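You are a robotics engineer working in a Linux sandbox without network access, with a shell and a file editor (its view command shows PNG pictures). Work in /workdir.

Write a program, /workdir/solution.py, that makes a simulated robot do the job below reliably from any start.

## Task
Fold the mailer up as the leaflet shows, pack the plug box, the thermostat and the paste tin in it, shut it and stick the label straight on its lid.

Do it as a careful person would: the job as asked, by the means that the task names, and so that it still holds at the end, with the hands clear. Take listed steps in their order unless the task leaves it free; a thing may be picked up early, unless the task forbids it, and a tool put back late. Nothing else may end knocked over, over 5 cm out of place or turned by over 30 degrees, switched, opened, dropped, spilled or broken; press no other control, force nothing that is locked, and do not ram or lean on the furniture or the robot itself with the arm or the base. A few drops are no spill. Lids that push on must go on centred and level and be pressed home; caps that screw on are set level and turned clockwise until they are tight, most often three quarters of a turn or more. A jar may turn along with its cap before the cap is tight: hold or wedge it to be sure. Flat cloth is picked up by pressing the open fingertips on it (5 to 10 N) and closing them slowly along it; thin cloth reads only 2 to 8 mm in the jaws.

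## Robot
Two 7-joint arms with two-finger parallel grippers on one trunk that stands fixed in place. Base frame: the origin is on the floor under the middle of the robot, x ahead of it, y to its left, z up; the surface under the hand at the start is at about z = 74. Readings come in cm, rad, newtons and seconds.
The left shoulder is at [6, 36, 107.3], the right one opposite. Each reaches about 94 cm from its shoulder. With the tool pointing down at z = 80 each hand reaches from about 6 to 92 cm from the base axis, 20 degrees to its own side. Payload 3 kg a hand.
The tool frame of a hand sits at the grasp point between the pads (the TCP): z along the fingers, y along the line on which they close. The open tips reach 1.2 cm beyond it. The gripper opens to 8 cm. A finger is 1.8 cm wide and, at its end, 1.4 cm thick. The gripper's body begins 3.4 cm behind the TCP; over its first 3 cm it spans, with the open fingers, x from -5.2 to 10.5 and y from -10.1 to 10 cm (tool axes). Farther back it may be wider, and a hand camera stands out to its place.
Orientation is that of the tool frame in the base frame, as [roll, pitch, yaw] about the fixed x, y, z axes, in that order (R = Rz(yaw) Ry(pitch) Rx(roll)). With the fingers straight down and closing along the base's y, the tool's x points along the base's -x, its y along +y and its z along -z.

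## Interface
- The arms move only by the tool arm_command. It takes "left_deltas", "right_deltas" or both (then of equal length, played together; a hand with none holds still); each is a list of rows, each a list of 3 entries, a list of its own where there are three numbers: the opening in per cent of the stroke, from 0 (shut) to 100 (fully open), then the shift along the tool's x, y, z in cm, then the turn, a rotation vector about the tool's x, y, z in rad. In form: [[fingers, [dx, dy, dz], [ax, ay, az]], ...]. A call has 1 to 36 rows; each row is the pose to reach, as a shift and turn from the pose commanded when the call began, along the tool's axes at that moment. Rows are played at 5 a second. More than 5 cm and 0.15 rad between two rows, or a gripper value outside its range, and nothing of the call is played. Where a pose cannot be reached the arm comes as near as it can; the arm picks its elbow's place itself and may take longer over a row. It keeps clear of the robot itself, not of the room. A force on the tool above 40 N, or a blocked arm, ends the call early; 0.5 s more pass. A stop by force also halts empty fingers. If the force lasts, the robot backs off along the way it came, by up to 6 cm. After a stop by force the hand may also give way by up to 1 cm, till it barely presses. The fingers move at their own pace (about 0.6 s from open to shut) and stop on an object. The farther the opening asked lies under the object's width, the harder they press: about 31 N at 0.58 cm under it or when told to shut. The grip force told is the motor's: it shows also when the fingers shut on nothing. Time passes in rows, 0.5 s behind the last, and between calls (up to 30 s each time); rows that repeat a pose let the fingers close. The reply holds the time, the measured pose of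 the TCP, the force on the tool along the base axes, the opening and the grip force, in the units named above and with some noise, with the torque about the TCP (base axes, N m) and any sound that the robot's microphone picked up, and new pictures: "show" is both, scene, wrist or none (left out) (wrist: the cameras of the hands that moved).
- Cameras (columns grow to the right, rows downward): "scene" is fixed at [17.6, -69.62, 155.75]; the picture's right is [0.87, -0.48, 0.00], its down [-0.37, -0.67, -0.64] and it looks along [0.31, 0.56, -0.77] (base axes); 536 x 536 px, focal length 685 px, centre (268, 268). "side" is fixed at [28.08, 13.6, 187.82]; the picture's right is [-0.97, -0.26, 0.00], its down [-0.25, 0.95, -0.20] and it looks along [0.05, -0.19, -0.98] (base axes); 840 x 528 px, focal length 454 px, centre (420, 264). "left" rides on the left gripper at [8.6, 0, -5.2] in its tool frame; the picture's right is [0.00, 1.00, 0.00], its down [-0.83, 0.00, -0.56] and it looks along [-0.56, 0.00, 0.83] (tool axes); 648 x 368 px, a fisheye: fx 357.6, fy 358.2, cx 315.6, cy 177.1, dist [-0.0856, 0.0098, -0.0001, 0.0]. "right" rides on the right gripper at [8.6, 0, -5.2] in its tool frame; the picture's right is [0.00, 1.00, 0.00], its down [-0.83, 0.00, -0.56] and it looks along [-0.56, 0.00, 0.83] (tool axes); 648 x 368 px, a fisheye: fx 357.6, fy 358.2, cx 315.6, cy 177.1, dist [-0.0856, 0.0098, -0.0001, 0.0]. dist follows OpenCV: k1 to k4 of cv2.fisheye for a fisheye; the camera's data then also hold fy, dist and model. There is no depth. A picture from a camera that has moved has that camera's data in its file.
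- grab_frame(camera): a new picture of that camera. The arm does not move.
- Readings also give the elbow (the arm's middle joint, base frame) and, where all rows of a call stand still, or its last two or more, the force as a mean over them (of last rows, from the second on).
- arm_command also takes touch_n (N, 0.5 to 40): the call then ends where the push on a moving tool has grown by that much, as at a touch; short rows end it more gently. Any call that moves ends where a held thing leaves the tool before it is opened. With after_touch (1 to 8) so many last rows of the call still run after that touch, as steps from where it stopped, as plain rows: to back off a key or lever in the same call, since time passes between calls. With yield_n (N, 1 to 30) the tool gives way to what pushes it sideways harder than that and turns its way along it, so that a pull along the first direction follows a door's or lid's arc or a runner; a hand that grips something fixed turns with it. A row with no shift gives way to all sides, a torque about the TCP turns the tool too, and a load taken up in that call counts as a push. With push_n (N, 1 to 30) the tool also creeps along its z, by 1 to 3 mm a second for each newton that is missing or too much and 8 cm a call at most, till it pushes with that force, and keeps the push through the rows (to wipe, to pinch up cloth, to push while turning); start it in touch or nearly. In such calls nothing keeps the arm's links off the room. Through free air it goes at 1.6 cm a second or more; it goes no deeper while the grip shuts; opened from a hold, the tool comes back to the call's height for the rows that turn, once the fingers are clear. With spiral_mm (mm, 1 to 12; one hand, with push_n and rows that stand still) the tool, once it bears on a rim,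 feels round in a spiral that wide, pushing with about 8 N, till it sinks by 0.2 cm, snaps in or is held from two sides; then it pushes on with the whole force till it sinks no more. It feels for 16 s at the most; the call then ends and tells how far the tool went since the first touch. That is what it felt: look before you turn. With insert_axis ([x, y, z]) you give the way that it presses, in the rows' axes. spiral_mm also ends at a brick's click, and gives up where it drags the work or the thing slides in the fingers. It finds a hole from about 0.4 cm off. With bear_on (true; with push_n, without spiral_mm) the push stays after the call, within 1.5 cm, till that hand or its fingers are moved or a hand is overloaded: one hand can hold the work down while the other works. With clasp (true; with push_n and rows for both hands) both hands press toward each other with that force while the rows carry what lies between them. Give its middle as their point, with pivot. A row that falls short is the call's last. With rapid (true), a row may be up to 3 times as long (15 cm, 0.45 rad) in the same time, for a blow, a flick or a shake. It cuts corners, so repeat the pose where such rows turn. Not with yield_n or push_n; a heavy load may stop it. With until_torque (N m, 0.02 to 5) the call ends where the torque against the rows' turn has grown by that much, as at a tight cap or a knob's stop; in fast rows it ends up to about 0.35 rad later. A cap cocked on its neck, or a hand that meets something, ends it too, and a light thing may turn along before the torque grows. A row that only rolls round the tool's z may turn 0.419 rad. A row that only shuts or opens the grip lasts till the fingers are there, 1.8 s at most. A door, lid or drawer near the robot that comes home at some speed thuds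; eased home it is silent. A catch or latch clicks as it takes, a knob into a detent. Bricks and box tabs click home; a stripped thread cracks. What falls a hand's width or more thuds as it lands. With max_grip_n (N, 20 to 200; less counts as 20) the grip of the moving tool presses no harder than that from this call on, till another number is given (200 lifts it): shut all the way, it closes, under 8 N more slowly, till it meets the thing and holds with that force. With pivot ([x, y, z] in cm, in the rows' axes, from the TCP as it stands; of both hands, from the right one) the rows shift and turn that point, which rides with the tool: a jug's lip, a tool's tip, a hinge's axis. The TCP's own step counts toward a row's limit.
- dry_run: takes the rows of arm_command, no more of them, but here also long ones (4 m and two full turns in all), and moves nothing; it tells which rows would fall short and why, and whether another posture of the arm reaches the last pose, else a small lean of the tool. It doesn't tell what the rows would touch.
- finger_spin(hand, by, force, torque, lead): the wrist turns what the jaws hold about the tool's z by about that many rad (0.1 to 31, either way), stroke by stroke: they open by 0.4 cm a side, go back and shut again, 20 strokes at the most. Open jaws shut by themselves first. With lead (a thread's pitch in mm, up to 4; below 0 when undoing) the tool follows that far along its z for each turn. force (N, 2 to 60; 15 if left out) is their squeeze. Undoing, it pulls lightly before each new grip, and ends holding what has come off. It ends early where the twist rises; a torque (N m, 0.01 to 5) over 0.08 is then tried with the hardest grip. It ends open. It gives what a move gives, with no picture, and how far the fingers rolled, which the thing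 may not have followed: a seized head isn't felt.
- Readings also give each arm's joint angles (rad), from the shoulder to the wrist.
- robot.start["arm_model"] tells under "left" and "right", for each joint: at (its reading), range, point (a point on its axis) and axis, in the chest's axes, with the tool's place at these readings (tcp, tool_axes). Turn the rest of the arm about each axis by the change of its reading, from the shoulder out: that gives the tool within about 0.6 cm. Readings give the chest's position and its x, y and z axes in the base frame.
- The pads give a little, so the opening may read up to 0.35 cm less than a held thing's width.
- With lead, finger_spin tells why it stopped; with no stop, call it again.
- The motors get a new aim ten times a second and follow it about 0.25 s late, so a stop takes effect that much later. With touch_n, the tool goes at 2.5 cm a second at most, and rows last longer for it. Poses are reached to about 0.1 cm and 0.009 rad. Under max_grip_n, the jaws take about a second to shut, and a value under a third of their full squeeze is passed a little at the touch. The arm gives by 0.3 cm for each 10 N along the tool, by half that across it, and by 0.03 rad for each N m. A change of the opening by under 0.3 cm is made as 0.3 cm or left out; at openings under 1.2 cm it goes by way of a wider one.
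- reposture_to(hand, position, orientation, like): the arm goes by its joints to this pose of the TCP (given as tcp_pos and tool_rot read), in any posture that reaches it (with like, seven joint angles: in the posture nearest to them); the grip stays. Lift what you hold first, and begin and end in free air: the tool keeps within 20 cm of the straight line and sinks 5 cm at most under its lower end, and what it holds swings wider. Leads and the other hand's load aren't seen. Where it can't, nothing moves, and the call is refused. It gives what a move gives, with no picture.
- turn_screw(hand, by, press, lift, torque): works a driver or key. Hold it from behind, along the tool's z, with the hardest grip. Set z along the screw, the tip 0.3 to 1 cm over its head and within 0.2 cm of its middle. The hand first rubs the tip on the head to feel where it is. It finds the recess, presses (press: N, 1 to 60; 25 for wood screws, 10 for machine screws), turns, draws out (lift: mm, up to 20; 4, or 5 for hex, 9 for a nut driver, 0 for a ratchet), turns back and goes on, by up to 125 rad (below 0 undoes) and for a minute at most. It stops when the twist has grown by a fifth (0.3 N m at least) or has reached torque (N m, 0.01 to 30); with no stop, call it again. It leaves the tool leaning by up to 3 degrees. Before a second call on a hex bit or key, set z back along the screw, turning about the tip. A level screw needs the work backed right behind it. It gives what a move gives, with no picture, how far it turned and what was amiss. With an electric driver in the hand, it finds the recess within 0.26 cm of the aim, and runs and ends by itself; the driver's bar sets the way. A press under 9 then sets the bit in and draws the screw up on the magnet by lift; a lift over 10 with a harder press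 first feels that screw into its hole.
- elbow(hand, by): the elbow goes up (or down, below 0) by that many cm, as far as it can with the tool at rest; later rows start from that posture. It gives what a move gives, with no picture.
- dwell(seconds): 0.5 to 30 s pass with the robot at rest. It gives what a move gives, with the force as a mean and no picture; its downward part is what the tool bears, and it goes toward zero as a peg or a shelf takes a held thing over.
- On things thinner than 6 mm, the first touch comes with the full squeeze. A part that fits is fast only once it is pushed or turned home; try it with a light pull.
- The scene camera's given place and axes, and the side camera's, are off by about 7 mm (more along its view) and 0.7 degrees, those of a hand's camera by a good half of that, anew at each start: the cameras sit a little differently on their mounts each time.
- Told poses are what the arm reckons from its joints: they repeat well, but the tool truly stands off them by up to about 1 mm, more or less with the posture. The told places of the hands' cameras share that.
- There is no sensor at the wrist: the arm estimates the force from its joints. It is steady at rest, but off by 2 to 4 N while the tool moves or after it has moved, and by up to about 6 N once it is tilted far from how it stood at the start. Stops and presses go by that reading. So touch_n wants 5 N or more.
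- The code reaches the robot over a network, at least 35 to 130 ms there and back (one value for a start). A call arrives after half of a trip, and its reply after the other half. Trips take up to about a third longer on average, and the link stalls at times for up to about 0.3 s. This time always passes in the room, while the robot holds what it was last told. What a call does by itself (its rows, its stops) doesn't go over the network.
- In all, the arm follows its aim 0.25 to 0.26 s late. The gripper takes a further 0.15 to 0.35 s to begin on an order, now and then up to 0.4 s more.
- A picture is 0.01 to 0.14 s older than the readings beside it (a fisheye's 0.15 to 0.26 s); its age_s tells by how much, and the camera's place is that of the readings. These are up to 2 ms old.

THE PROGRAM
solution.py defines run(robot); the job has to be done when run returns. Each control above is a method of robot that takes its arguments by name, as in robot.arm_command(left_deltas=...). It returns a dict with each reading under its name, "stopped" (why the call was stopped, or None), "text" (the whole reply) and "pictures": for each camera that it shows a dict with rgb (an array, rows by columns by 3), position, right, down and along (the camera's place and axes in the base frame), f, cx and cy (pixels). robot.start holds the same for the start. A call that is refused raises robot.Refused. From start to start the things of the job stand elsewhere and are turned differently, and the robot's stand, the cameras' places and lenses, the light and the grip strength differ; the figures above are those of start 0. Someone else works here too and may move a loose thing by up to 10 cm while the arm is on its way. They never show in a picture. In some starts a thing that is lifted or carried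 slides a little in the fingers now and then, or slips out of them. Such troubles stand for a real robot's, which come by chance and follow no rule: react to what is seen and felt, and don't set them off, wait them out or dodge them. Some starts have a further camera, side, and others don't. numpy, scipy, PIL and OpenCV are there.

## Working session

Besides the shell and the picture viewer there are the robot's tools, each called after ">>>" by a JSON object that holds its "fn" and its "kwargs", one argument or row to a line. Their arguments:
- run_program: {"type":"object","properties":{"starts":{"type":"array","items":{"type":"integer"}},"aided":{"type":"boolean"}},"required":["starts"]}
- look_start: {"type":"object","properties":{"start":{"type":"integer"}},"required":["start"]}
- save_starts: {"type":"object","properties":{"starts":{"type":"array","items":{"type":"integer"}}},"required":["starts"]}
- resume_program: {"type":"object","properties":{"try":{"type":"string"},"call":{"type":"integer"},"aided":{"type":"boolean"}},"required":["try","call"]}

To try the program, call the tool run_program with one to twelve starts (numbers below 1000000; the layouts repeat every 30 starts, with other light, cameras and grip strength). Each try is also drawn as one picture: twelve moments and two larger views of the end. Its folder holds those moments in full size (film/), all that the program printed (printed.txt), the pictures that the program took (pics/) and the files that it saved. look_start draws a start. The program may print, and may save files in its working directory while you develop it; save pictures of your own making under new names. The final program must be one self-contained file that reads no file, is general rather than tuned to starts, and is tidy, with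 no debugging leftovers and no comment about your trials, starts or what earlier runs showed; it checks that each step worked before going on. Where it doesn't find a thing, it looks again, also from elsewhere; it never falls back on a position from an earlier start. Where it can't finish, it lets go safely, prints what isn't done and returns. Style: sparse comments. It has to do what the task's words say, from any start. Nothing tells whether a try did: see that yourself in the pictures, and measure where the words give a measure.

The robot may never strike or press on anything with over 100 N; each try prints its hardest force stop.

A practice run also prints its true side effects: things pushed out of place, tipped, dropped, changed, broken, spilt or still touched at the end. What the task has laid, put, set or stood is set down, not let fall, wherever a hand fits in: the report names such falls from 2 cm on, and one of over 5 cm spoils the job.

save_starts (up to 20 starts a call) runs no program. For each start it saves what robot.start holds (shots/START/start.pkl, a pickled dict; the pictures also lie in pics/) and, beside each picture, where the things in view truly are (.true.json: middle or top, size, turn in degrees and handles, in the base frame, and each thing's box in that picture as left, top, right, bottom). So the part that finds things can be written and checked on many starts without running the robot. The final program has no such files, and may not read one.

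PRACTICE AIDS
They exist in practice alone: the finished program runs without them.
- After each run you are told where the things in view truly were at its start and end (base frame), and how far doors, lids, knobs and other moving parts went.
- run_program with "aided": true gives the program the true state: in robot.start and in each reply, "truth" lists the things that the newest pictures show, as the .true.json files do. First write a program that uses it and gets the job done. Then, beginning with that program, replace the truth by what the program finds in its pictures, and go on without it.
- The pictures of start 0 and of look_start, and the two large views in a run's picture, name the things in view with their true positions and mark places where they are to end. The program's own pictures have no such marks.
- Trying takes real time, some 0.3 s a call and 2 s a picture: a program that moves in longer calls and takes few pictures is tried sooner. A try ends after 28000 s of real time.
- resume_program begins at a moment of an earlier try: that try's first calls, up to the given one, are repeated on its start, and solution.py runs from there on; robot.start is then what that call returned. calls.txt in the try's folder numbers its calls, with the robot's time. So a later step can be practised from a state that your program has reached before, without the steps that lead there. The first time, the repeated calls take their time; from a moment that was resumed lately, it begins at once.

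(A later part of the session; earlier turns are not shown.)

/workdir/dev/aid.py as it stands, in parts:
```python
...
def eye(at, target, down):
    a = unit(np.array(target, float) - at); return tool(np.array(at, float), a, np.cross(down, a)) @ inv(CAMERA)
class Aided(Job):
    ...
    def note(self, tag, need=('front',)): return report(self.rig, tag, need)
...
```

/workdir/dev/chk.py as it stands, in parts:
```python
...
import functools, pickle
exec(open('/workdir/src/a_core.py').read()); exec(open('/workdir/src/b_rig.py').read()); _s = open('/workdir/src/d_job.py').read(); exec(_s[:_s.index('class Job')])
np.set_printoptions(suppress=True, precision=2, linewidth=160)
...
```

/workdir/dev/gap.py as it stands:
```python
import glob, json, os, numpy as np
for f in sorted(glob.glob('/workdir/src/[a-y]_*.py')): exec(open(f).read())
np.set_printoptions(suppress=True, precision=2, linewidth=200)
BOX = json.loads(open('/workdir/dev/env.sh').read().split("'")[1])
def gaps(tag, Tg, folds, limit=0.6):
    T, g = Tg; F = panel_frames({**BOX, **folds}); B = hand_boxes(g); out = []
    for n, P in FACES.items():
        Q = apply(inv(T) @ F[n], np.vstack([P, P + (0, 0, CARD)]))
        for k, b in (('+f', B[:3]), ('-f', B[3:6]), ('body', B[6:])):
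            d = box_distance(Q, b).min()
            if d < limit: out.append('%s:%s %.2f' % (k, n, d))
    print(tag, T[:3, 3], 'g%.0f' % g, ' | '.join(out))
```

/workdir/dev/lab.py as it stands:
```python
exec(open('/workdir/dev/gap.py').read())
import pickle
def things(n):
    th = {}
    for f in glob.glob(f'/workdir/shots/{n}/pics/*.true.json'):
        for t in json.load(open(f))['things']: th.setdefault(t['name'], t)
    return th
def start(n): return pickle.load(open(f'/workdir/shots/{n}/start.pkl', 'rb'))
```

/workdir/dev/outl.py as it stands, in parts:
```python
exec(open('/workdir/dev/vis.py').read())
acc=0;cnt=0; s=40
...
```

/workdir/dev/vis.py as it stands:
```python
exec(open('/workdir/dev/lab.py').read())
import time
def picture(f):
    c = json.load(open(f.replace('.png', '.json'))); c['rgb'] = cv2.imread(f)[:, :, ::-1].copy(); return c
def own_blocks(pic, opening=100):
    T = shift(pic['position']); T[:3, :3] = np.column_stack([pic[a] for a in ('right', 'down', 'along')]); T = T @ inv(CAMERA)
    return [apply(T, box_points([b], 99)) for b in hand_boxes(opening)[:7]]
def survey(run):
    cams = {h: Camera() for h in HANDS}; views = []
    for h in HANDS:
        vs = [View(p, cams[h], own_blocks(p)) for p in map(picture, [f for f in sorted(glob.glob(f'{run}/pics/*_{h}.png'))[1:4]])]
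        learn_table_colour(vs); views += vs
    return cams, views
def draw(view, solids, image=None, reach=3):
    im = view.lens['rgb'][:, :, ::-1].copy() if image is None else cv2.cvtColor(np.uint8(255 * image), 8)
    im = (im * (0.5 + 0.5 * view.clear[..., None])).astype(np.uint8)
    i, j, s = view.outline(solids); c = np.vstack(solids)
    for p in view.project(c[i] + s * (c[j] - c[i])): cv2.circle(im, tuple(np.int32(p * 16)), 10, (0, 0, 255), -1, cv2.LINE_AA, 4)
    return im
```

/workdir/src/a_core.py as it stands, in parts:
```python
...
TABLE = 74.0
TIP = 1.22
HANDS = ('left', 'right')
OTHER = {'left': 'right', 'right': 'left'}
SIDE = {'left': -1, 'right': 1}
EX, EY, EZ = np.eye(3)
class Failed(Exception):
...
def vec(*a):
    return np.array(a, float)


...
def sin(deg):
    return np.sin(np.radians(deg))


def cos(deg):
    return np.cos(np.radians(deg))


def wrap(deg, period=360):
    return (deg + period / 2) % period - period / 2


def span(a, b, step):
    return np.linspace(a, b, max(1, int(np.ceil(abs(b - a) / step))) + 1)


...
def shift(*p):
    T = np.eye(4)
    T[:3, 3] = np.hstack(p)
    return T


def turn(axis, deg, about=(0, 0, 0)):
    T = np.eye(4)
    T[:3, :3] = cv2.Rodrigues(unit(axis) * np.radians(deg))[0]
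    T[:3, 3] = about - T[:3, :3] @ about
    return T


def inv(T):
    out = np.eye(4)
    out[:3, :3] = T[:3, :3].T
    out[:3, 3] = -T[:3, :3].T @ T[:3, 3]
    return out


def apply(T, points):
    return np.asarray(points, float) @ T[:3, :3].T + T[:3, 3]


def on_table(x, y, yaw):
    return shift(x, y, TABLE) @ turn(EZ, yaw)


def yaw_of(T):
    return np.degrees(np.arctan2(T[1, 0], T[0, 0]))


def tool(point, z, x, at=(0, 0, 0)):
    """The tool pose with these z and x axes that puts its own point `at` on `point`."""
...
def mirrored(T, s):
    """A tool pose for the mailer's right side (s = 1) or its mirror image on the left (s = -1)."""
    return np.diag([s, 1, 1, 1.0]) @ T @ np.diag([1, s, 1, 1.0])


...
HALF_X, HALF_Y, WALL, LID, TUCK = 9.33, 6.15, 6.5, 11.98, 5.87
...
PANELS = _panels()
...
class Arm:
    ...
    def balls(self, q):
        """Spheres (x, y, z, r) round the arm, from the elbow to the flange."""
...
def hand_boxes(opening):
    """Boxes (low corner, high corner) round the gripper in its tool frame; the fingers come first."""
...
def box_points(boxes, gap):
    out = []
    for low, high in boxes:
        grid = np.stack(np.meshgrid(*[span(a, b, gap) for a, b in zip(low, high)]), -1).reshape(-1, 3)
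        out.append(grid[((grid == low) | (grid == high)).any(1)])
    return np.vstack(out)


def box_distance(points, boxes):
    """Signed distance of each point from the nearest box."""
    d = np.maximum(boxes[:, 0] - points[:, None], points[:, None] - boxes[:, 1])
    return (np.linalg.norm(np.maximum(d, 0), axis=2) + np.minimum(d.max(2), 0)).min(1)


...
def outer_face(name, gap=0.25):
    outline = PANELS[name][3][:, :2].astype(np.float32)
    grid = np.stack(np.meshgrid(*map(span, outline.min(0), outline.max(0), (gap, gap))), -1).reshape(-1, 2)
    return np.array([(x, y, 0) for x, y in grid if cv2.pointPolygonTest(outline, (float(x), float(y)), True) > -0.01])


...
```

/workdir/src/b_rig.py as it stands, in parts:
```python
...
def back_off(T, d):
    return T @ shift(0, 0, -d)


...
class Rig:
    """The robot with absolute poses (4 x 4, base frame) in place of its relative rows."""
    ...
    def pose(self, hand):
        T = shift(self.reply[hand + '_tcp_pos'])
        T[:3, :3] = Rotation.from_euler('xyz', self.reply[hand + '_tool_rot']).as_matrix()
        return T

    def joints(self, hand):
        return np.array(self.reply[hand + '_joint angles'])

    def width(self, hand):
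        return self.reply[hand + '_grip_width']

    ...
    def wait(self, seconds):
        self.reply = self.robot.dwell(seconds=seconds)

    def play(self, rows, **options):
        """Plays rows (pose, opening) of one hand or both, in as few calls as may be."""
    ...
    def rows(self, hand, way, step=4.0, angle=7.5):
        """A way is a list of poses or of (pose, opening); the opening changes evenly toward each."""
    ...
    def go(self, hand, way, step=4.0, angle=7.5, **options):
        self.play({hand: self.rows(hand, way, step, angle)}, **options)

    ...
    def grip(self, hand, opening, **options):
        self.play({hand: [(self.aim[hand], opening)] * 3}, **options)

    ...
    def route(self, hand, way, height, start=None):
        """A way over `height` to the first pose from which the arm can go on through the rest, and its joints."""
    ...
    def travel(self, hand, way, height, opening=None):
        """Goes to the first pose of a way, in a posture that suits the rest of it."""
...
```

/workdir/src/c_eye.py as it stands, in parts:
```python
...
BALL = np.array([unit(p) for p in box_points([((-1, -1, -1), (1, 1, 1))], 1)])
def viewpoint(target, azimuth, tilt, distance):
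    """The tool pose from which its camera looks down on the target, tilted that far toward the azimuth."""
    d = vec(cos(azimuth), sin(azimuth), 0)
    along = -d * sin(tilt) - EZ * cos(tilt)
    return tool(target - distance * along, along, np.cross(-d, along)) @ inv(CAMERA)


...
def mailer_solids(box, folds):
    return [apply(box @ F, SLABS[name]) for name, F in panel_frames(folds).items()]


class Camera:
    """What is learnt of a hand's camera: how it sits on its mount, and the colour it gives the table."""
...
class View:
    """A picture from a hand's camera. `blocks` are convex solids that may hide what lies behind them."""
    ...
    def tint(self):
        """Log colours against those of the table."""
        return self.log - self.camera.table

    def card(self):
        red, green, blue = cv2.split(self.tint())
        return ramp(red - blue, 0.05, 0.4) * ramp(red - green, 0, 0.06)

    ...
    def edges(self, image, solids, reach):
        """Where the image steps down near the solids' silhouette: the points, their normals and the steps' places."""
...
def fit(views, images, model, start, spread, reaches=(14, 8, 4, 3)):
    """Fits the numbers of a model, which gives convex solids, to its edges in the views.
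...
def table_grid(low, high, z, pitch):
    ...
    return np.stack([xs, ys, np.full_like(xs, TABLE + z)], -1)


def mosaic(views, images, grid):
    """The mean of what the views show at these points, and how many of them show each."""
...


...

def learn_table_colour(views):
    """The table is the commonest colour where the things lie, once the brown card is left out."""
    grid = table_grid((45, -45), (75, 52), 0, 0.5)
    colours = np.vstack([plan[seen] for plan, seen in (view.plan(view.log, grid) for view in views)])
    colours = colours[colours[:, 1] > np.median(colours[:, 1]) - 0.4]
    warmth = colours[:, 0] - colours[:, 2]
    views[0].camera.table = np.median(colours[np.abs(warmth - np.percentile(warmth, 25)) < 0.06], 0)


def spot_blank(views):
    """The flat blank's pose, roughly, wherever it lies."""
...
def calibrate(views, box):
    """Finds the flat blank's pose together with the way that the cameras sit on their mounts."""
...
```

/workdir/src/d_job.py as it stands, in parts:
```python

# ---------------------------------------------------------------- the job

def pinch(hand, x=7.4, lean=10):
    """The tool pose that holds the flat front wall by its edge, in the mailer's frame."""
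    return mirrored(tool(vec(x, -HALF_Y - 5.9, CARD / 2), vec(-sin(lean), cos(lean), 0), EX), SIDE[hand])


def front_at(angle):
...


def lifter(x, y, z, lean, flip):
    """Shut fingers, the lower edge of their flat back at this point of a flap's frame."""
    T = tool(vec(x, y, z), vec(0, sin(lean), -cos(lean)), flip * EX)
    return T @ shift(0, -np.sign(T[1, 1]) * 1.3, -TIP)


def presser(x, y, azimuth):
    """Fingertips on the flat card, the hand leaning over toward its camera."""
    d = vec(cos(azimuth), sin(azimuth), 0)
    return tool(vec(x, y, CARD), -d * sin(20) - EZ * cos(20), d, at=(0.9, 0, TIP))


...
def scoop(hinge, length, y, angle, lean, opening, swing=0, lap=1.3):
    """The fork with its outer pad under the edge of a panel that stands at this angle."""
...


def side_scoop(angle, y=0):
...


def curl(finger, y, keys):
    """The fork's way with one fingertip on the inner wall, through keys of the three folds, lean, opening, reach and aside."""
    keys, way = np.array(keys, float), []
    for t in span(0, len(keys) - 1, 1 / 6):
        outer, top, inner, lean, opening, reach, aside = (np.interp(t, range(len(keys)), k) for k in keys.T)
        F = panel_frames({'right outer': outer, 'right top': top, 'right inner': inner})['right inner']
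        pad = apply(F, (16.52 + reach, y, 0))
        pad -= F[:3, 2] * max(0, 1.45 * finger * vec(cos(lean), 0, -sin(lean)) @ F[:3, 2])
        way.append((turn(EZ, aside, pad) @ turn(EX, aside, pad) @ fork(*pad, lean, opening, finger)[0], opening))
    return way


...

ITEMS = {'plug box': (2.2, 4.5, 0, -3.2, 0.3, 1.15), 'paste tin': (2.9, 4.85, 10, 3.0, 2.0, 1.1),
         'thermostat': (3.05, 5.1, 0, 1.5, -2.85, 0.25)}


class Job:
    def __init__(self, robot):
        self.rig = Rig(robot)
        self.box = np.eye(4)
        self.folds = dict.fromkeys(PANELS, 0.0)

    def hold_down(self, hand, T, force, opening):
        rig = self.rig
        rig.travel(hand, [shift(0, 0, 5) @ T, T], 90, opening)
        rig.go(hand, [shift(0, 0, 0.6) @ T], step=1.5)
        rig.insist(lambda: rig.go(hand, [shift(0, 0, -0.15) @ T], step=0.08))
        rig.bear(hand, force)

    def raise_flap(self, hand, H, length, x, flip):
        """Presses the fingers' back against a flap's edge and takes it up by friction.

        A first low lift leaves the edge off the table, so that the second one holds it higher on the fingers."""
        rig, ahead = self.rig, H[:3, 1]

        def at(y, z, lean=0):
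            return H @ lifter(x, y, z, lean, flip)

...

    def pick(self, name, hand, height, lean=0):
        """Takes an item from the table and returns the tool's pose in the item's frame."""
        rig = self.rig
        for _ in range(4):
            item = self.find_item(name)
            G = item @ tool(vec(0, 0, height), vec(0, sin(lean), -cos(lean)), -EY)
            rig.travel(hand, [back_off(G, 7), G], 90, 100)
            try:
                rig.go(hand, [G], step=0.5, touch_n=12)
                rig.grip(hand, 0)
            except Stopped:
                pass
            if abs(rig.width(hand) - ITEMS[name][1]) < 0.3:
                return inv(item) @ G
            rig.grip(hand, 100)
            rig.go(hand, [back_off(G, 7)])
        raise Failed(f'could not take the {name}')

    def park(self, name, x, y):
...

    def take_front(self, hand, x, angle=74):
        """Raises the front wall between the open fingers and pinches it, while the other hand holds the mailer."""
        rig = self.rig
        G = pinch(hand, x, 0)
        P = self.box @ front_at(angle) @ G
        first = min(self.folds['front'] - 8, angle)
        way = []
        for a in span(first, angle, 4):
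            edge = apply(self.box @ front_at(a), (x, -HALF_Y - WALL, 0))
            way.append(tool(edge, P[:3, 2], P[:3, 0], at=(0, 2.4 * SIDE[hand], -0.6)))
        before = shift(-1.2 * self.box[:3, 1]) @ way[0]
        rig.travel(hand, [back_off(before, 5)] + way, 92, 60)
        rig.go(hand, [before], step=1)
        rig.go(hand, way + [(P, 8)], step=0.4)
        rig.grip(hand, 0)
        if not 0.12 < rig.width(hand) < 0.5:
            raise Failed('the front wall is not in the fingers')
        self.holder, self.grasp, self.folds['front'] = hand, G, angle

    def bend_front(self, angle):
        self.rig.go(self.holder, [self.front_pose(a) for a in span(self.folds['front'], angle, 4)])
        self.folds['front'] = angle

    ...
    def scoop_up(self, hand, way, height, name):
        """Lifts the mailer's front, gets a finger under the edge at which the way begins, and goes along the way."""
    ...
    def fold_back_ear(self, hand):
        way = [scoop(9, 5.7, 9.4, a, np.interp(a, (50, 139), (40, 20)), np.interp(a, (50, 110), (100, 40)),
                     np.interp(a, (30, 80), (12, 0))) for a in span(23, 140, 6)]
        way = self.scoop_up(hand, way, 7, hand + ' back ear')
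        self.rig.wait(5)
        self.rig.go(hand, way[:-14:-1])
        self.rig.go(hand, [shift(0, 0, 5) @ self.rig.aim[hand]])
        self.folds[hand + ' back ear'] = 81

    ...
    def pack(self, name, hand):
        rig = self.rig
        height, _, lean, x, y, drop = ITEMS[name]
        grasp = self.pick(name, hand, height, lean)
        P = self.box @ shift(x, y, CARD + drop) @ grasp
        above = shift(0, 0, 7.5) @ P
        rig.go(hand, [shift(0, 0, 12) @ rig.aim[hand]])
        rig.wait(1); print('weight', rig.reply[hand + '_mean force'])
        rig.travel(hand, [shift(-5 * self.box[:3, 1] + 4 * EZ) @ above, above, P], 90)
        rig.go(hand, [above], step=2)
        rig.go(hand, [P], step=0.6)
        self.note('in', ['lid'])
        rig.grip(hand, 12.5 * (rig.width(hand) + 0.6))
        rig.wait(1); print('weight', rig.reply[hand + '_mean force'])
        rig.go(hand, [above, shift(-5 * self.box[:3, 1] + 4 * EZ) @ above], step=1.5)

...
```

View /workdir/pics/ov.png

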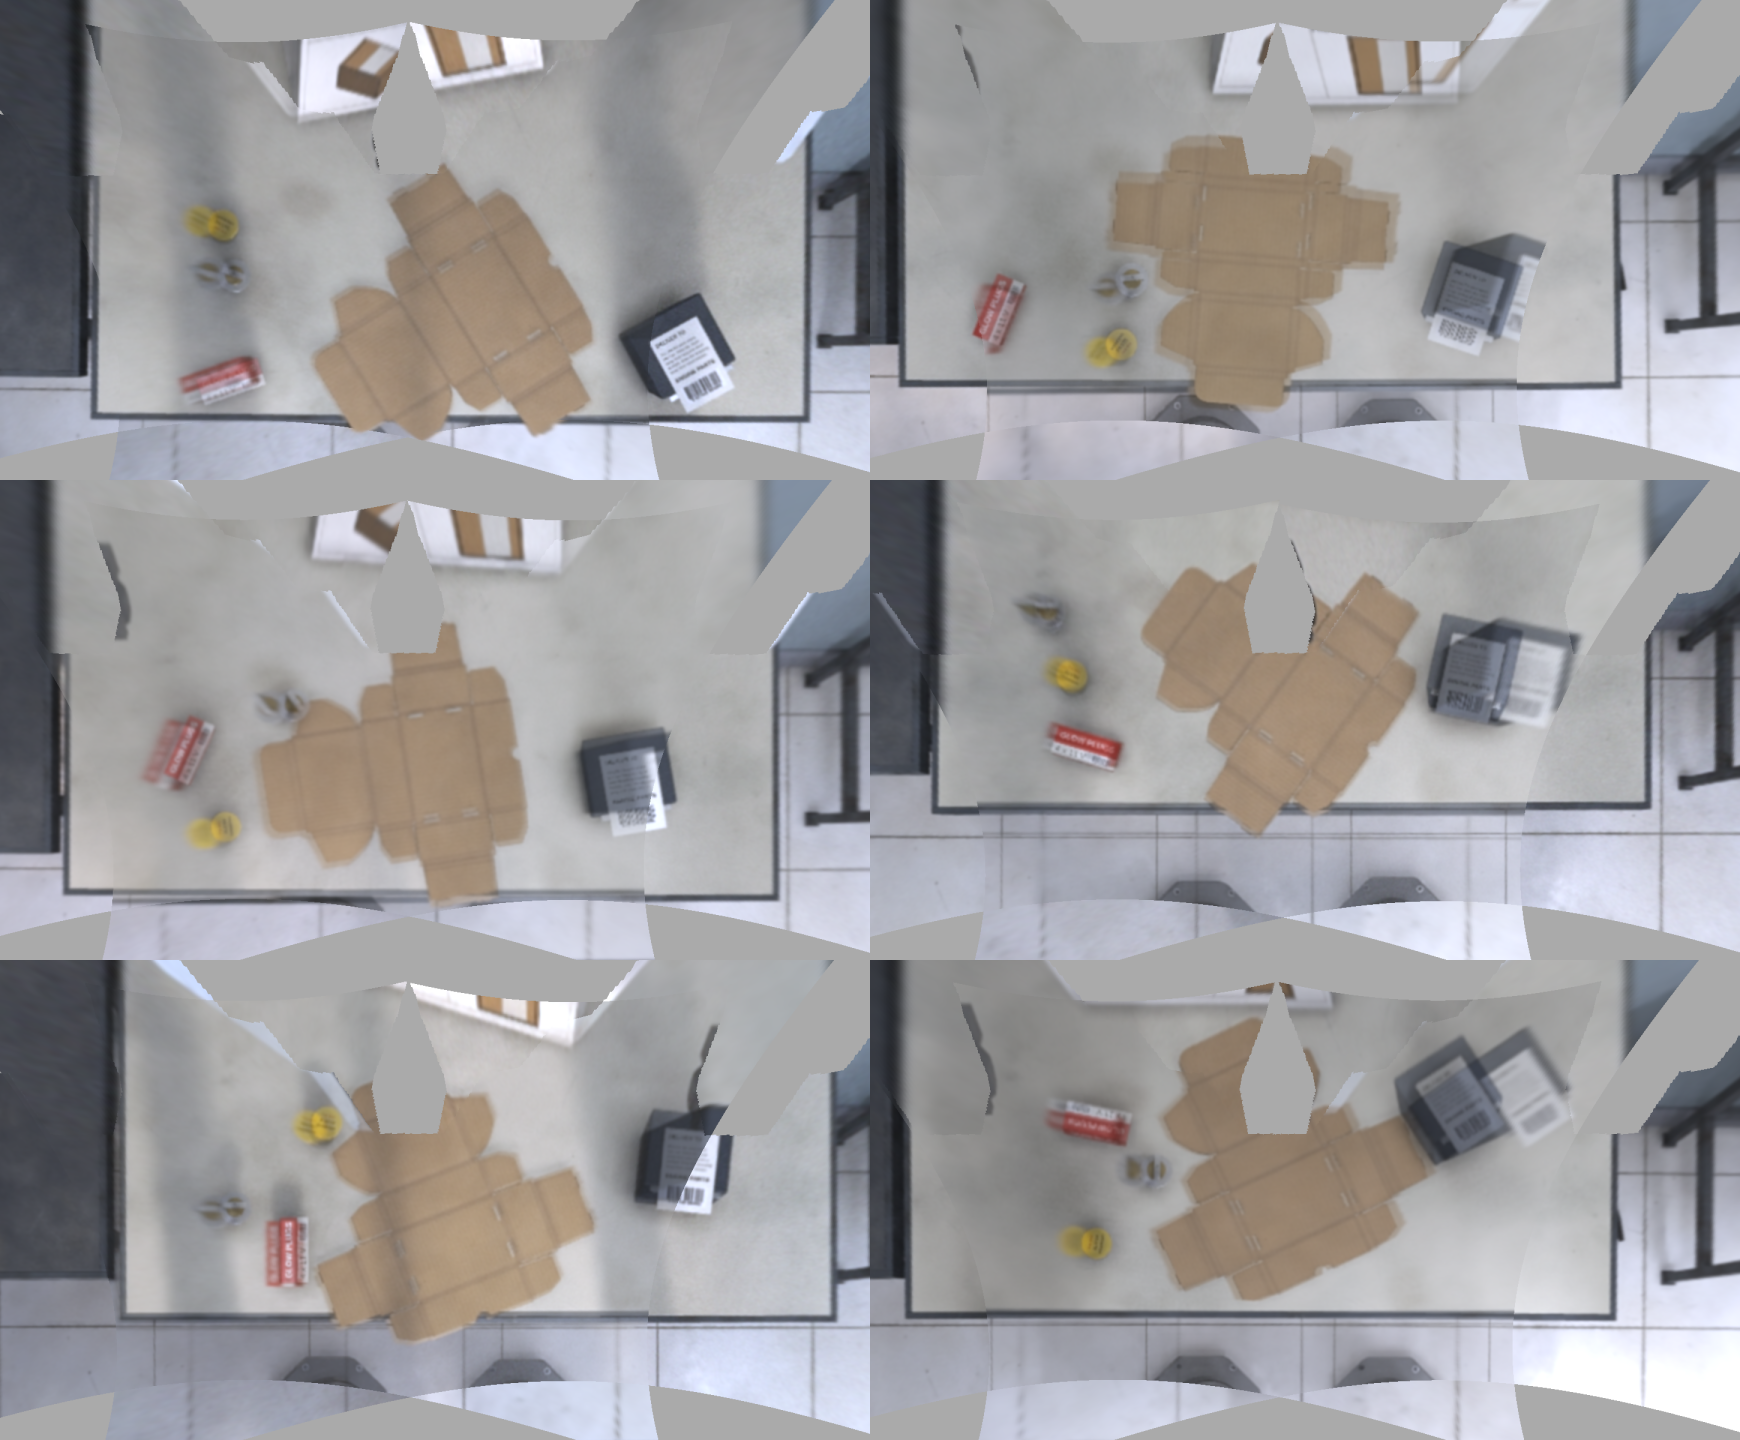

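```bash
cd /workdir; cp -r src bak/src_090; python - <<'E'
s=open('src/c_eye.py').read()
s+='''

def table_edges(views):
    """The x of the table's near edge and the y of its left one, by its dark rim."""
    grid = table_grid((20, -45), (70, 85), 0, 0.2)
    light, count = mosaic(views, [view.tint()[..., 1] for view in views], grid)
    light = np.ma.array(light, mask=count == 0)
    ahead = np.ma.median(light[:, :480], 1).filled(-9)
    rim = np.minimum(ahead[:-12], ahead[12:]) - np.where(ahead > -9, ahead, 9)[6:-6]
    near = 6 + rim[:160].argmax()
    across = np.ma.median(light[near + 15:near + 90], 0).filled(-9)
    left = 440 + np.argmax(across[440:] < np.median(across[400:440]) - 0.6)
    return grid[near, 0, 0] - 0.5, grid[0, left, 1] + 1
'''
open('src/c_eye.py','w').write(s)

s=open('src/d_job.py').read()
a=s.index('def lifter('); b=s.index('def presser(')
s=s[:a]+s[b:]
a=s.index('    def raise_flap('); b=s.index('    def pick(')
s=s[:a]+s[b:]
a=s.index('class Job:'); b=s.index('    def hold_down(')
head=s[:a]; rest=s[b:]
plan='''# ---------------------------------------------------------------- making room

FREE_DEPTH, OVERHANG = 46, 3.5
MIDDLE = vec(0, 6.5, 0)
FEEDER = np.array([((-6, -3.3, -7.5), (6, 8.5, 0)), ((-4.2, -5.9, -1), (4.2, 0, 0.2))])
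BLANK = np.vstack([outer_face(name, 1.5) for name in PANELS])
HAND = box_points([*hand_boxes(100), ((-4.2, -4.2, -29), (4.2, 4.2, -10.4))], 2)


def blank_at(x, y, yaw):
    return on_table(x, y, yaw) @ shift(-MIDDLE)


def blank_place(box):
    return np.r_[apply(box, MIDDLE)[:2], yaw_of(box)]


def blank_way(first, last, step, angle):
    count = max(np.linalg.norm((last - first)[:2]) / step, abs(last[2] - first[2]) / angle)
    return np.linspace(first, last, int(count) + 2)[1:]


def gap_to_feeder(label, points):
    return box_distance(apply(inv(label), points), FEEDER).min()


def swept_beside(box, hand):
    """Points of the room that a hand takes up while it gets under the flaps on its side."""
    poses = [shift(3, 0, 0) @ side_scoop(9.5, y)[0] for y in (-1, 0)] + [shift(3, 0, 0) @ ear_scoop(23)[0], side_scoop(30)[0]]
    return np.vstack([apply(box @ mirrored(T, SIDE[hand]), HAND) for T in poses])


def work_place(near, label):
    """Where the mailer is folded: square to the robot, with room for the right hand beside the feeder."""
    x = min(near + 15, max(52, near + 10))
    for y in range(7, 31):
        box = on_table(x, y, -90)
        if gap_to_feeder(label, np.vstack([swept_beside(box, 'right'), apply(box, BLANK)])) > 2:
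            return box
    raise Failed('no room to fold the mailer')


def drag_plan(box, near, y, label):
    """Places (x, y, yaw) by way of which the blank gets its front wall over the table's edge without hitting anything."""
    first = blank_place(box)
    turned = wrap(-90 - first[2])
    margin = min(1.5, gap_to_feeder(label, apply(box, BLANK)) - 0.2)
    depth = max(near + FREE_DEPTH, apply(box, BLANK)[:, 0].max() + 0.2)
    x = near + HALF_Y + WALL - OVERHANG + MIDDLE[1]
    plans = []
    for aside in range(0, 20, 2):
        for swing in (turned, turned - 360 * np.sign(turned)):
            last = vec(x, y + aside, first[2] + swing)
            clear = np.r_[x + 1, last[1], first[2]]
            for stops in ([], [clear], [np.r_[first[0], first[1] + 6, first[2]], clear]):
                plans.append((aside + abs(swing) / 12 + 2 * len(stops), [first] + stops + [last]))
    for _, stops in sorted(plans, key=lambda plan: plan[0]):
        legs = list(zip(stops, stops[1:]))
        swept = np.vstack([apply(blank_at(*p), BLANK) for leg in legs for p in blank_way(*leg, 2, 5)])
        if swept[:, 0].max() < depth and gap_to_feeder(label, swept) > margin:
            return [p for leg in legs for p in blank_way(*leg, 24, 45)], swept
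    raise Failed('no room to turn the blank')


def drag_holds(first, last, label):
    """Choices of where both hands press on the blank, in its frame, to drag it from one place to another."""
    across = turn(EZ, -(first[2] + last[2]) / 2)[:3, 1]
    along = np.cross(across, EZ)
    ring = 1.8 * np.array([vec(cos(a), sin(a), 0) for a in range(0, 360, 45)])
    for a, b in sorted(((a, b) for a in range(-2, 14) for b in range(-8, 9, 2)), key=lambda ab: np.hypot(*ab)):
        points = {h: MIDDLE + (a - 11 * SIDE[h]) * across + b * along for h in HANDS}
        holds = {h: tool(points[h], -EZ, -SIDE[h] * across, at=(0, 0, TIP)) for h in HANDS}
        on_card = all(np.linalg.norm(BLANK - p, axis=1).min() < 1 for h in HANDS for p in points[h] + ring)
        if on_card and all(gap_to_feeder(label, apply(blank_at(*p) @ holds['right'], HAND)) > 1.5
                           for p in np.linspace(first, last, 6)):
            yield holds


# ---------------------------------------------------------------- the job

class Job:
    def __init__(self, robot):
        self.rig = Rig(robot)
        self.cameras = {hand: Camera() for hand in HANDS}
        self.box, self.folds = np.eye(4), {}
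        self.holder = self.grasp = self.near = self.left = self.label = None
        self.items = {}

    def view(self, hand):
        rig = self.rig
        rig.wait(0.5)
        blocks = []
        for h in HANDS:
            boxes = hand_boxes(12.5 * rig.width(h)) + vec(-0.25, 0.25)[:, None]
            blocks += [apply(rig.pose(h), box_points([b], 99)) for b in (boxes[:7] if h == hand else boxes)]
        blocks += [ball[:3] + ball[3] * BALL for ball in rig.arms[OTHER[hand]].balls(rig.joints(OTHER[hand]))]
        return View(rig.picture(hand), self.cameras[hand], blocks)

    def look(self, hand, target, azimuth, tilt, distance, height=100):
        """A view of the target; the azimuth is counted from ahead toward the hand's own side."""
        self.rig.travel(hand, [viewpoint(target, -SIDE[hand] * azimuth, tilt, distance)], height)
        return self.view(hand)

    def survey(self):
        """Finds the table's edges and the blank, and learns from several views of it how the cameras sit."""
        wide = {h: self.look(h, vec(55, y, TABLE), 180, 15, 52) for h, y in (('left', 34), ('right', -20))}
        for view in wide.values():
            learn_table_colour(view)
        box, _ = spot_blank(wide.values())
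        target = np.clip(apply(box, MIDDLE), (50, -2, 0), (60, 10, TABLE))
        views = []
        for hand in HANDS:
            self.rig.rest(OTHER[hand])
            views += [self.look(hand, target, *aim) for aim in ((50, 20, 38), (130, 25, 46), (215, 15, 42))]
        self.rig.rest('right')
        self.box, share = calibrate(views, spot_blank(views)[0])
        if share < 0.6:
            raise Failed('the flat blank was not found')
        self.near, self.left = table_edges(list(wide.values()))
        self.find_things(wide, views)

    def locate_blank(self, views):
        box, _ = spot_blank(views)
        x, _, share = fit(views, [view.card() for view in views], lambda x: mailer_solids(on_table(*x), {}),
                          np.r_[box[:2, 3], yaw_of(box)], (3, 3, 10))
        if share < 0.6:
            raise Failed('the flat blank was not found')
        self.box = on_table(*x)

    def make_room(self, swept):
        """Sets aside the items that are in the way of these points."""
        swept = swept[swept[:, 2] < TABLE + 5.5, :2]

        def free(name, place):
            return np.linalg.norm(swept - place, axis=1).min() > ITEMS[name][-1] + 1.5

        for name in sorted(ITEMS, key=lambda name: -self.items[name][1, 3]):
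            if free(name, self.items[name][:2, 3]):
                continue
            spots = [vec(x, y) for x in np.arange(self.near + 8, 80, 2) for y in np.arange(self.left - 7, 25, -2)]
            spots = [p for p in spots if free(name, p) and all(
                np.linalg.norm(T[:2, 3] - p) > 5.5 + ITEMS[name][-1] + ITEMS[other][-1]
                for other, T in self.items.items() if other != name)]
            if not spots:
                raise Failed(f'no room for the {name}')
            self.park(name, *min(spots, key=lambda p: np.linalg.norm(p - self.items[name][:2, 3]) - 0.5 * p[1]))

    def drag(self, last):
        """Slides the flat blank to a place under the fingertips of both hands, and looks where it came to lie."""
        rig, first = self.rig, blank_place(self.box)
        first[2] = last[2] + wrap(first[2] - last[2])
        way = [blank_at(*p) for p in [first, *blank_way(first, last, 1.2, 3)]]
        for holds in drag_holds(first, last, self.label):
            ways = {h: [shift(0, 0, 12) @ way[0] @ holds[h]] + [B @ holds[h] for B in way] for h in HANDS}
            if all(rig.route(h, ways[h], 86) for h in HANDS):
                break
        else:
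            raise Failed('the blank is out of reach')
        for hand in sorted(HANDS, key=lambda h: SIDE[h] * (ways[h][0] - rig.aim[h])[1, 3]):
            rig.travel(hand, ways[hand], 86, 0)
        for z, step in ((0.7, 2), (-0.1, 0.12)):
            rig.play({h: rig.rows(h, [shift(0, 0, z) @ ways[h][1]], step) for h in HANDS})
        rig.play({h: [(shift(0, 0, -0.1) @ T, 0) for T in ways[h][1:]] for h in HANDS})
        rig.play({h: rig.rows(h, [shift(0, 0, 2) @ rig.aim[h], shift(0, -5 * SIDE[h], 22) @ rig.aim[h]]) for h in HANDS})
        self.locate_blank([self.view(h) for h in HANDS])

    def lay_out(self):
        """Clears the work place and brings the blank there, its front wall jutting out over the table's edge."""
        place = work_place(self.near, self.label)
        stops, swept = drag_plan(self.box, self.near, place[1, 3], self.label)
        self.make_room(np.vstack([swept, swept_beside(place, 'left'), apply(place, BLANK)]))
        self.rig.rest('left')
        for stop in stops[:-1]:
            self.drag(stop)
            self.note('leg')
        for _ in range(4):
            self.drag(stops[-1])
            self.note('last')
            miss = blank_place(self.box) - stops[-1]
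            if abs(self.near - apply(self.box, (7, -HALF_Y - WALL, 0))[0] - OVERHANG) < 1.3 and abs(wrap(miss[2])) < 8:
                return place
        raise Failed('the blank would not slide to the edge')

'''
head=head.replace("""

# ---------------------------------------------------------------- the job
""","""

# ---------------------------------------------------------------- tool poses, for the mailer's right side
""")
head=head.replace("""def curl(""",'''def ear_scoop(angle):
    return scoop(9, 5.7, 9.4, angle, np.interp(angle, (50, 139), (40, 20)), np.interp(angle, (50, 110), (100, 40)),
                 np.interp(angle, (30, 80), (12, 0)))


def curl(''')
head=head.replace("""ITEMS = {'plug box': (2.2, 4.5, 0, -3.2, 0.3, 1.15), 'paste tin': (2.9, 4.85, 10, 3.0, 2.0, 1.1),
         'thermostat': (3.05, 5.1, 0, 1.5, -2.85, 0.25)}""","""ITEMS = {'plug box': (2.2, 4.5, 0, -3.2, 0.3, 1.15, 5.7), 'paste tin': (2.9, 4.85, 10, 3.0, 2.0, 1.1, 2.5),
         'thermostat': (3.05, 5.1, 0, 1.5, -2.85, 0.25, 2.6)}""")
rest=rest.replace("""        way = [scoop(9, 5.7, 9.4, a, np.interp(a, (50, 139), (40, 20)), np.interp(a, (50, 110), (100, 40)),
                     np.interp(a, (30, 80), (12, 0))) for a in span(23, 140, 6)]
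        way = self.scoop_up(hand, way, 7,""","""        way = self.scoop_up(hand, map(ear_scoop, span(23, 140, 6)), 7,""")
rest=rest.replace("height, _, lean, x, y, drop = ITEMS[name]","height, _, lean, x, y, drop, _ = ITEMS[name]")
a=rest.index('    def take_front('); b=rest.index('    def bend_front(')
rest=rest[:a]+'''    def take_front(self, hand, angle=72):
        """Hooks the front wall's edge with the near pad, raises it between the open fingers and pinches it."""
        rig, G = self.rig, pinch(hand, 6.5, 0)
        P = self.box @ front_at(angle) @ G

        def hooking(a, lap, gap=0):
            edge = apply(self.box @ front_at(a), (G[0, 3], -HALF_Y - WALL - gap, 0))
            opening = np.interp(a, (30, angle), (100, 50))
            return tool(edge, P[:3, 2], P[:3, 0], at=(0, opening / 25 * SIDE[hand], TIP - lap)), opening

        way = [hooking(0, 1.8, 1.2), hooking(0, 1.8, 0.15)]
        way += [hooking(a, np.interp(a, (10, 40), (1.2, 1.8))) for a in span(1, angle, 3)]
        rig.travel(hand, [back_off(way[0][0], 6)] + [T for T, _ in way], 88, 100)
        self.hold_down(OTHER[hand], self.box @ mirrored(presser(2, 3, 60), -SIDE[hand]), 25, 0)
        rig.go(hand, way[:1], step=1)
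        rig.go(hand, way[1:10], step=0.2)
        self.note('hooked')
        rig.go(hand, way[9:] + [(P, 8)], step=0.4)
        rig.grip(hand, 0)
        self.note('pinched')
        if not 0.12 < rig.width(hand) < 0.5:
            raise Failed('the front wall is not in the fingers')
        self.holder, self.grasp, self.folds['front'] = hand, G, angle

'''+rest[b:]
open('src/d_job.py','w').write(head+plan+rest)
s=open('src/c_eye.py').read()
s=s.replace("""def learn_table_colour(views):""","def learn_table_colour(view):").replace("""    grid = table_grid((45, -45), (75, 52), 0, 0.5)
    colours = np.vstack([plan[seen] for plan, seen in (view.plan(view.log, grid) for view in views)])
""","""    plan, seen = view.plan(view.log, table_grid((47, -45), (75, 52), 0, 0.5))
    colours = plan[seen]
""").replace("views[0].camera.table","view.camera.table")
open('src/c_eye.py','w').write(s)
s=open('dev/vis.py').read().replace('learn_table_colour(vs)','learn_table_colour(vs[0])'); open('dev/vis.py','w').write(s)
E
grep -n "presser(" src/d_job.py dev/f5.py dev/s*.py | head; python - <<'E'
exec(open('/workdir/dev/vis.py').read())
for n in (0,2,3,5,6,13,18,22):
    cams,views=survey(f'runs/090_start{n}'); B,sc=spot_blank(views); B,sh=calibrate(views,B); print(n,np.array(table_edges([views[0],views[3]])),end=' ')
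print()
for n in range(30):
    S=start(n); vs=[View(S['pictures'][h],Camera(),own_blocks(S['pictures'][h])) for h in HANDS]
    for v in vs: learn_table_colour(v)
    t=things(n); B=on_table(*t['mailer']['centre'][:2],t['mailer']['yaw']); print(n,np.array(table_edges(vs)),apply(B,MIDDLE)[:2],t['label']['centre'][:2],end='; ')
E
```

```text
src/d_job.py:14:def presser(x, y, azimuth):
src/d_job.py:345:        self.hold_down(OTHER[hand], self.box @ mirrored(presser(2, 3, 60), -SIDE[hand]), 25, 0)
src/d_job.py:377:        self.hold_down(other, self.box @ mirrored(presser(8.6, 3.5, 60), SIDE[other]), 20, 0)
dev/s1.py:6:    P=presser(x,y,az,20); q=reach('left',[B@P])
dev/s1.py:11:    P=presser(x,y,az,20); q=reach('left',[C@P])
dev/s3.py:6:    P = presser(x, y, 90, lean) if lean else tool(vec(x, y, CARD), -EZ, EY, at=(0, 0, TIP))
0 [29.9 61.6] 2 [35.1 70.4] 3 [30.1 65.6] 5 [44.9 65.4] 6 [40.3 55.6] 13 [40.3 70.4] 18 [35.1 60. ] 22 [40.1 60.8] 
0 [36.9 60.2] [46.76 -1.19] [39.9, -37.1]; 1 [34.9 59.8] [53.36  2.78] [48.5, -37.0]; 2 [34.9 70.6] [56.12 12.27] [47.5, -23.5]; 3 [37.1 64.6] [51.68  7.02] [47.3, -29.1]; 4 [44.9 60. ] [50.35 -6.39] [61.1, -30.7]; 5 [44.7 65.6] [66.62  7.06] [63.1, -24.0]; 6 [40.3 55.2] [58.17  1.03] [61.7, -37.2]; 7 [48.7 55.2] [56.81 -4.56] [47.0, -32.3]; 8 [47.5 59.4] [58.62 -2.1 ] [64.3, -35.7]; 9 [40.3 70.8] [64.53 14.55] [68.0, -23.1]; 10 [36.7 75.4] [60.78 14.84] [68.0, -19.0]; 11 [46.3 60.2] [64.41  8.19] [70.1, -28.5]; 12 [39.7 65.2] [61.52  7.54] [59.8, -26.8]; 13 [39.9 70.2] [65.09  7.75] [70.8, -22.8]; 14 [34.9 70.4] [57.9  18.33] [47.5, -24.0]; 15 [44.9 55.2] [60.45 -4.51] [64.7, -35.7]; 16 [45.7 70.4] [57.58  2.86] [66.2, -21.6]; 17 [35.1 70.6] [59.06 14.46] [53.8, -18.9]; 18 [40.3 60. ] [51.35  4.97] [69.3, -35.1]; 19 [29.9 59.8] [50.49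 -0.25] [54.5, -37.5]; 20 [49.1 59.8] [59.19  2.35] [51.1, -37.4]; 21 [44.7 54.8] [48.45 -7.11] [62.8, -27.5]; 22 [39.9 60.8] [57.01  0.33] [74.0, -23.6]; 23 [39.5 64.8] [66.44  1.99] [63.2, -25.1]; 24 [40.5 55. ] [48.75 -5.51] [64.3, -30.3]; 25 [40.7 59.8] [64.45  8.28] [62.0, -34.9]; 26 [34.9 70.6] [59.75  7.18] [58.2, -24.4]; 27 [34.7 60.8] [54.95 -5.43] [43.2, -37.1]; 28 [35.5 46.4] [53.09 17.52] [66.5, -18.1]; 29 [40.5 75. ] [56.36 13.75] [69.4, -13.7]; 
```

```bash
cd /workdir; python - <<'E'
exec(open('/workdir/dev/lab.py').read()); G={}; exec(open('/workdir/dev/geo.py').read(),G)
out={}
for n in range(30):
    best=[]
    prof=0
    for cam in ('side','scene'):
        c=G['load'](f'shots/{n}/pics/000_{cam}.png'); g=table_grid((20,-50),(52,60),0,.25); q=np.float32(G['project'](c,g))
        im=cv2.remap(np.log(np.float32(c['rgb'][...,1])+8),q,None,1,borderValue=np.nan); p=np.nanmedian(im,1)
        prof=prof+np.nan_to_num(p[8:]-p[:-8])
    sc={e:prof[int((e-20)*4)-3:int((e-20)*4)+6].max() for e in (30,35,40,45)}
    S=start(n); vs=[View(S['pictures'][h],Camera(),[]) for h in HANDS]
    for v in vs: learn_table_colour(v)
    l=table_edges(vs)[1]
    out[n]=(max(sc,key=sc.get),int(round(l/5)*5))
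out[28]=(out[28][0],75)
print(out); json.dump(out,open('dev/edges.json','w'))
print([round(apply(on_table(*things(n)['mailer']['centre'][:2],things(n)['mailer']['yaw']),MIDDLE)[0]-out[n][0]) for n in range(30)])
E
```

```text
{0: (30, 60), 1: (35, 60), 2: (35, 70), 3: (30, 65), 4: (30, 60), 5: (45, 65), 6: (40, 55), 7: (35, 55), 8: (35, 60), 9: (40, 70), 10: (35, 75), 11: (40, 60), 12: (40, 65), 13: (40, 70), 14: (35, 70), 15: (35, 55), 16: (40, 70), 17: (35, 70), 18: (35, 60), 19: (30, 60), 20: (35, 60), 21: (30, 55), 22: (40, 60), 23: (40, 65), 24: (45, 55), 25: (40, 60), 26: (35, 70), 27: (35, 60), 28: (35, 75), 29: (40, 75)}
[17, 18, 21, 22, 20, 22, 18, 22, 24, 25, 26, 24, 22, 25, 23, 25, 18, 24, 16, 20, 24, 18, 17, 26, 4, 24, 25, 20, 18, 16]
```

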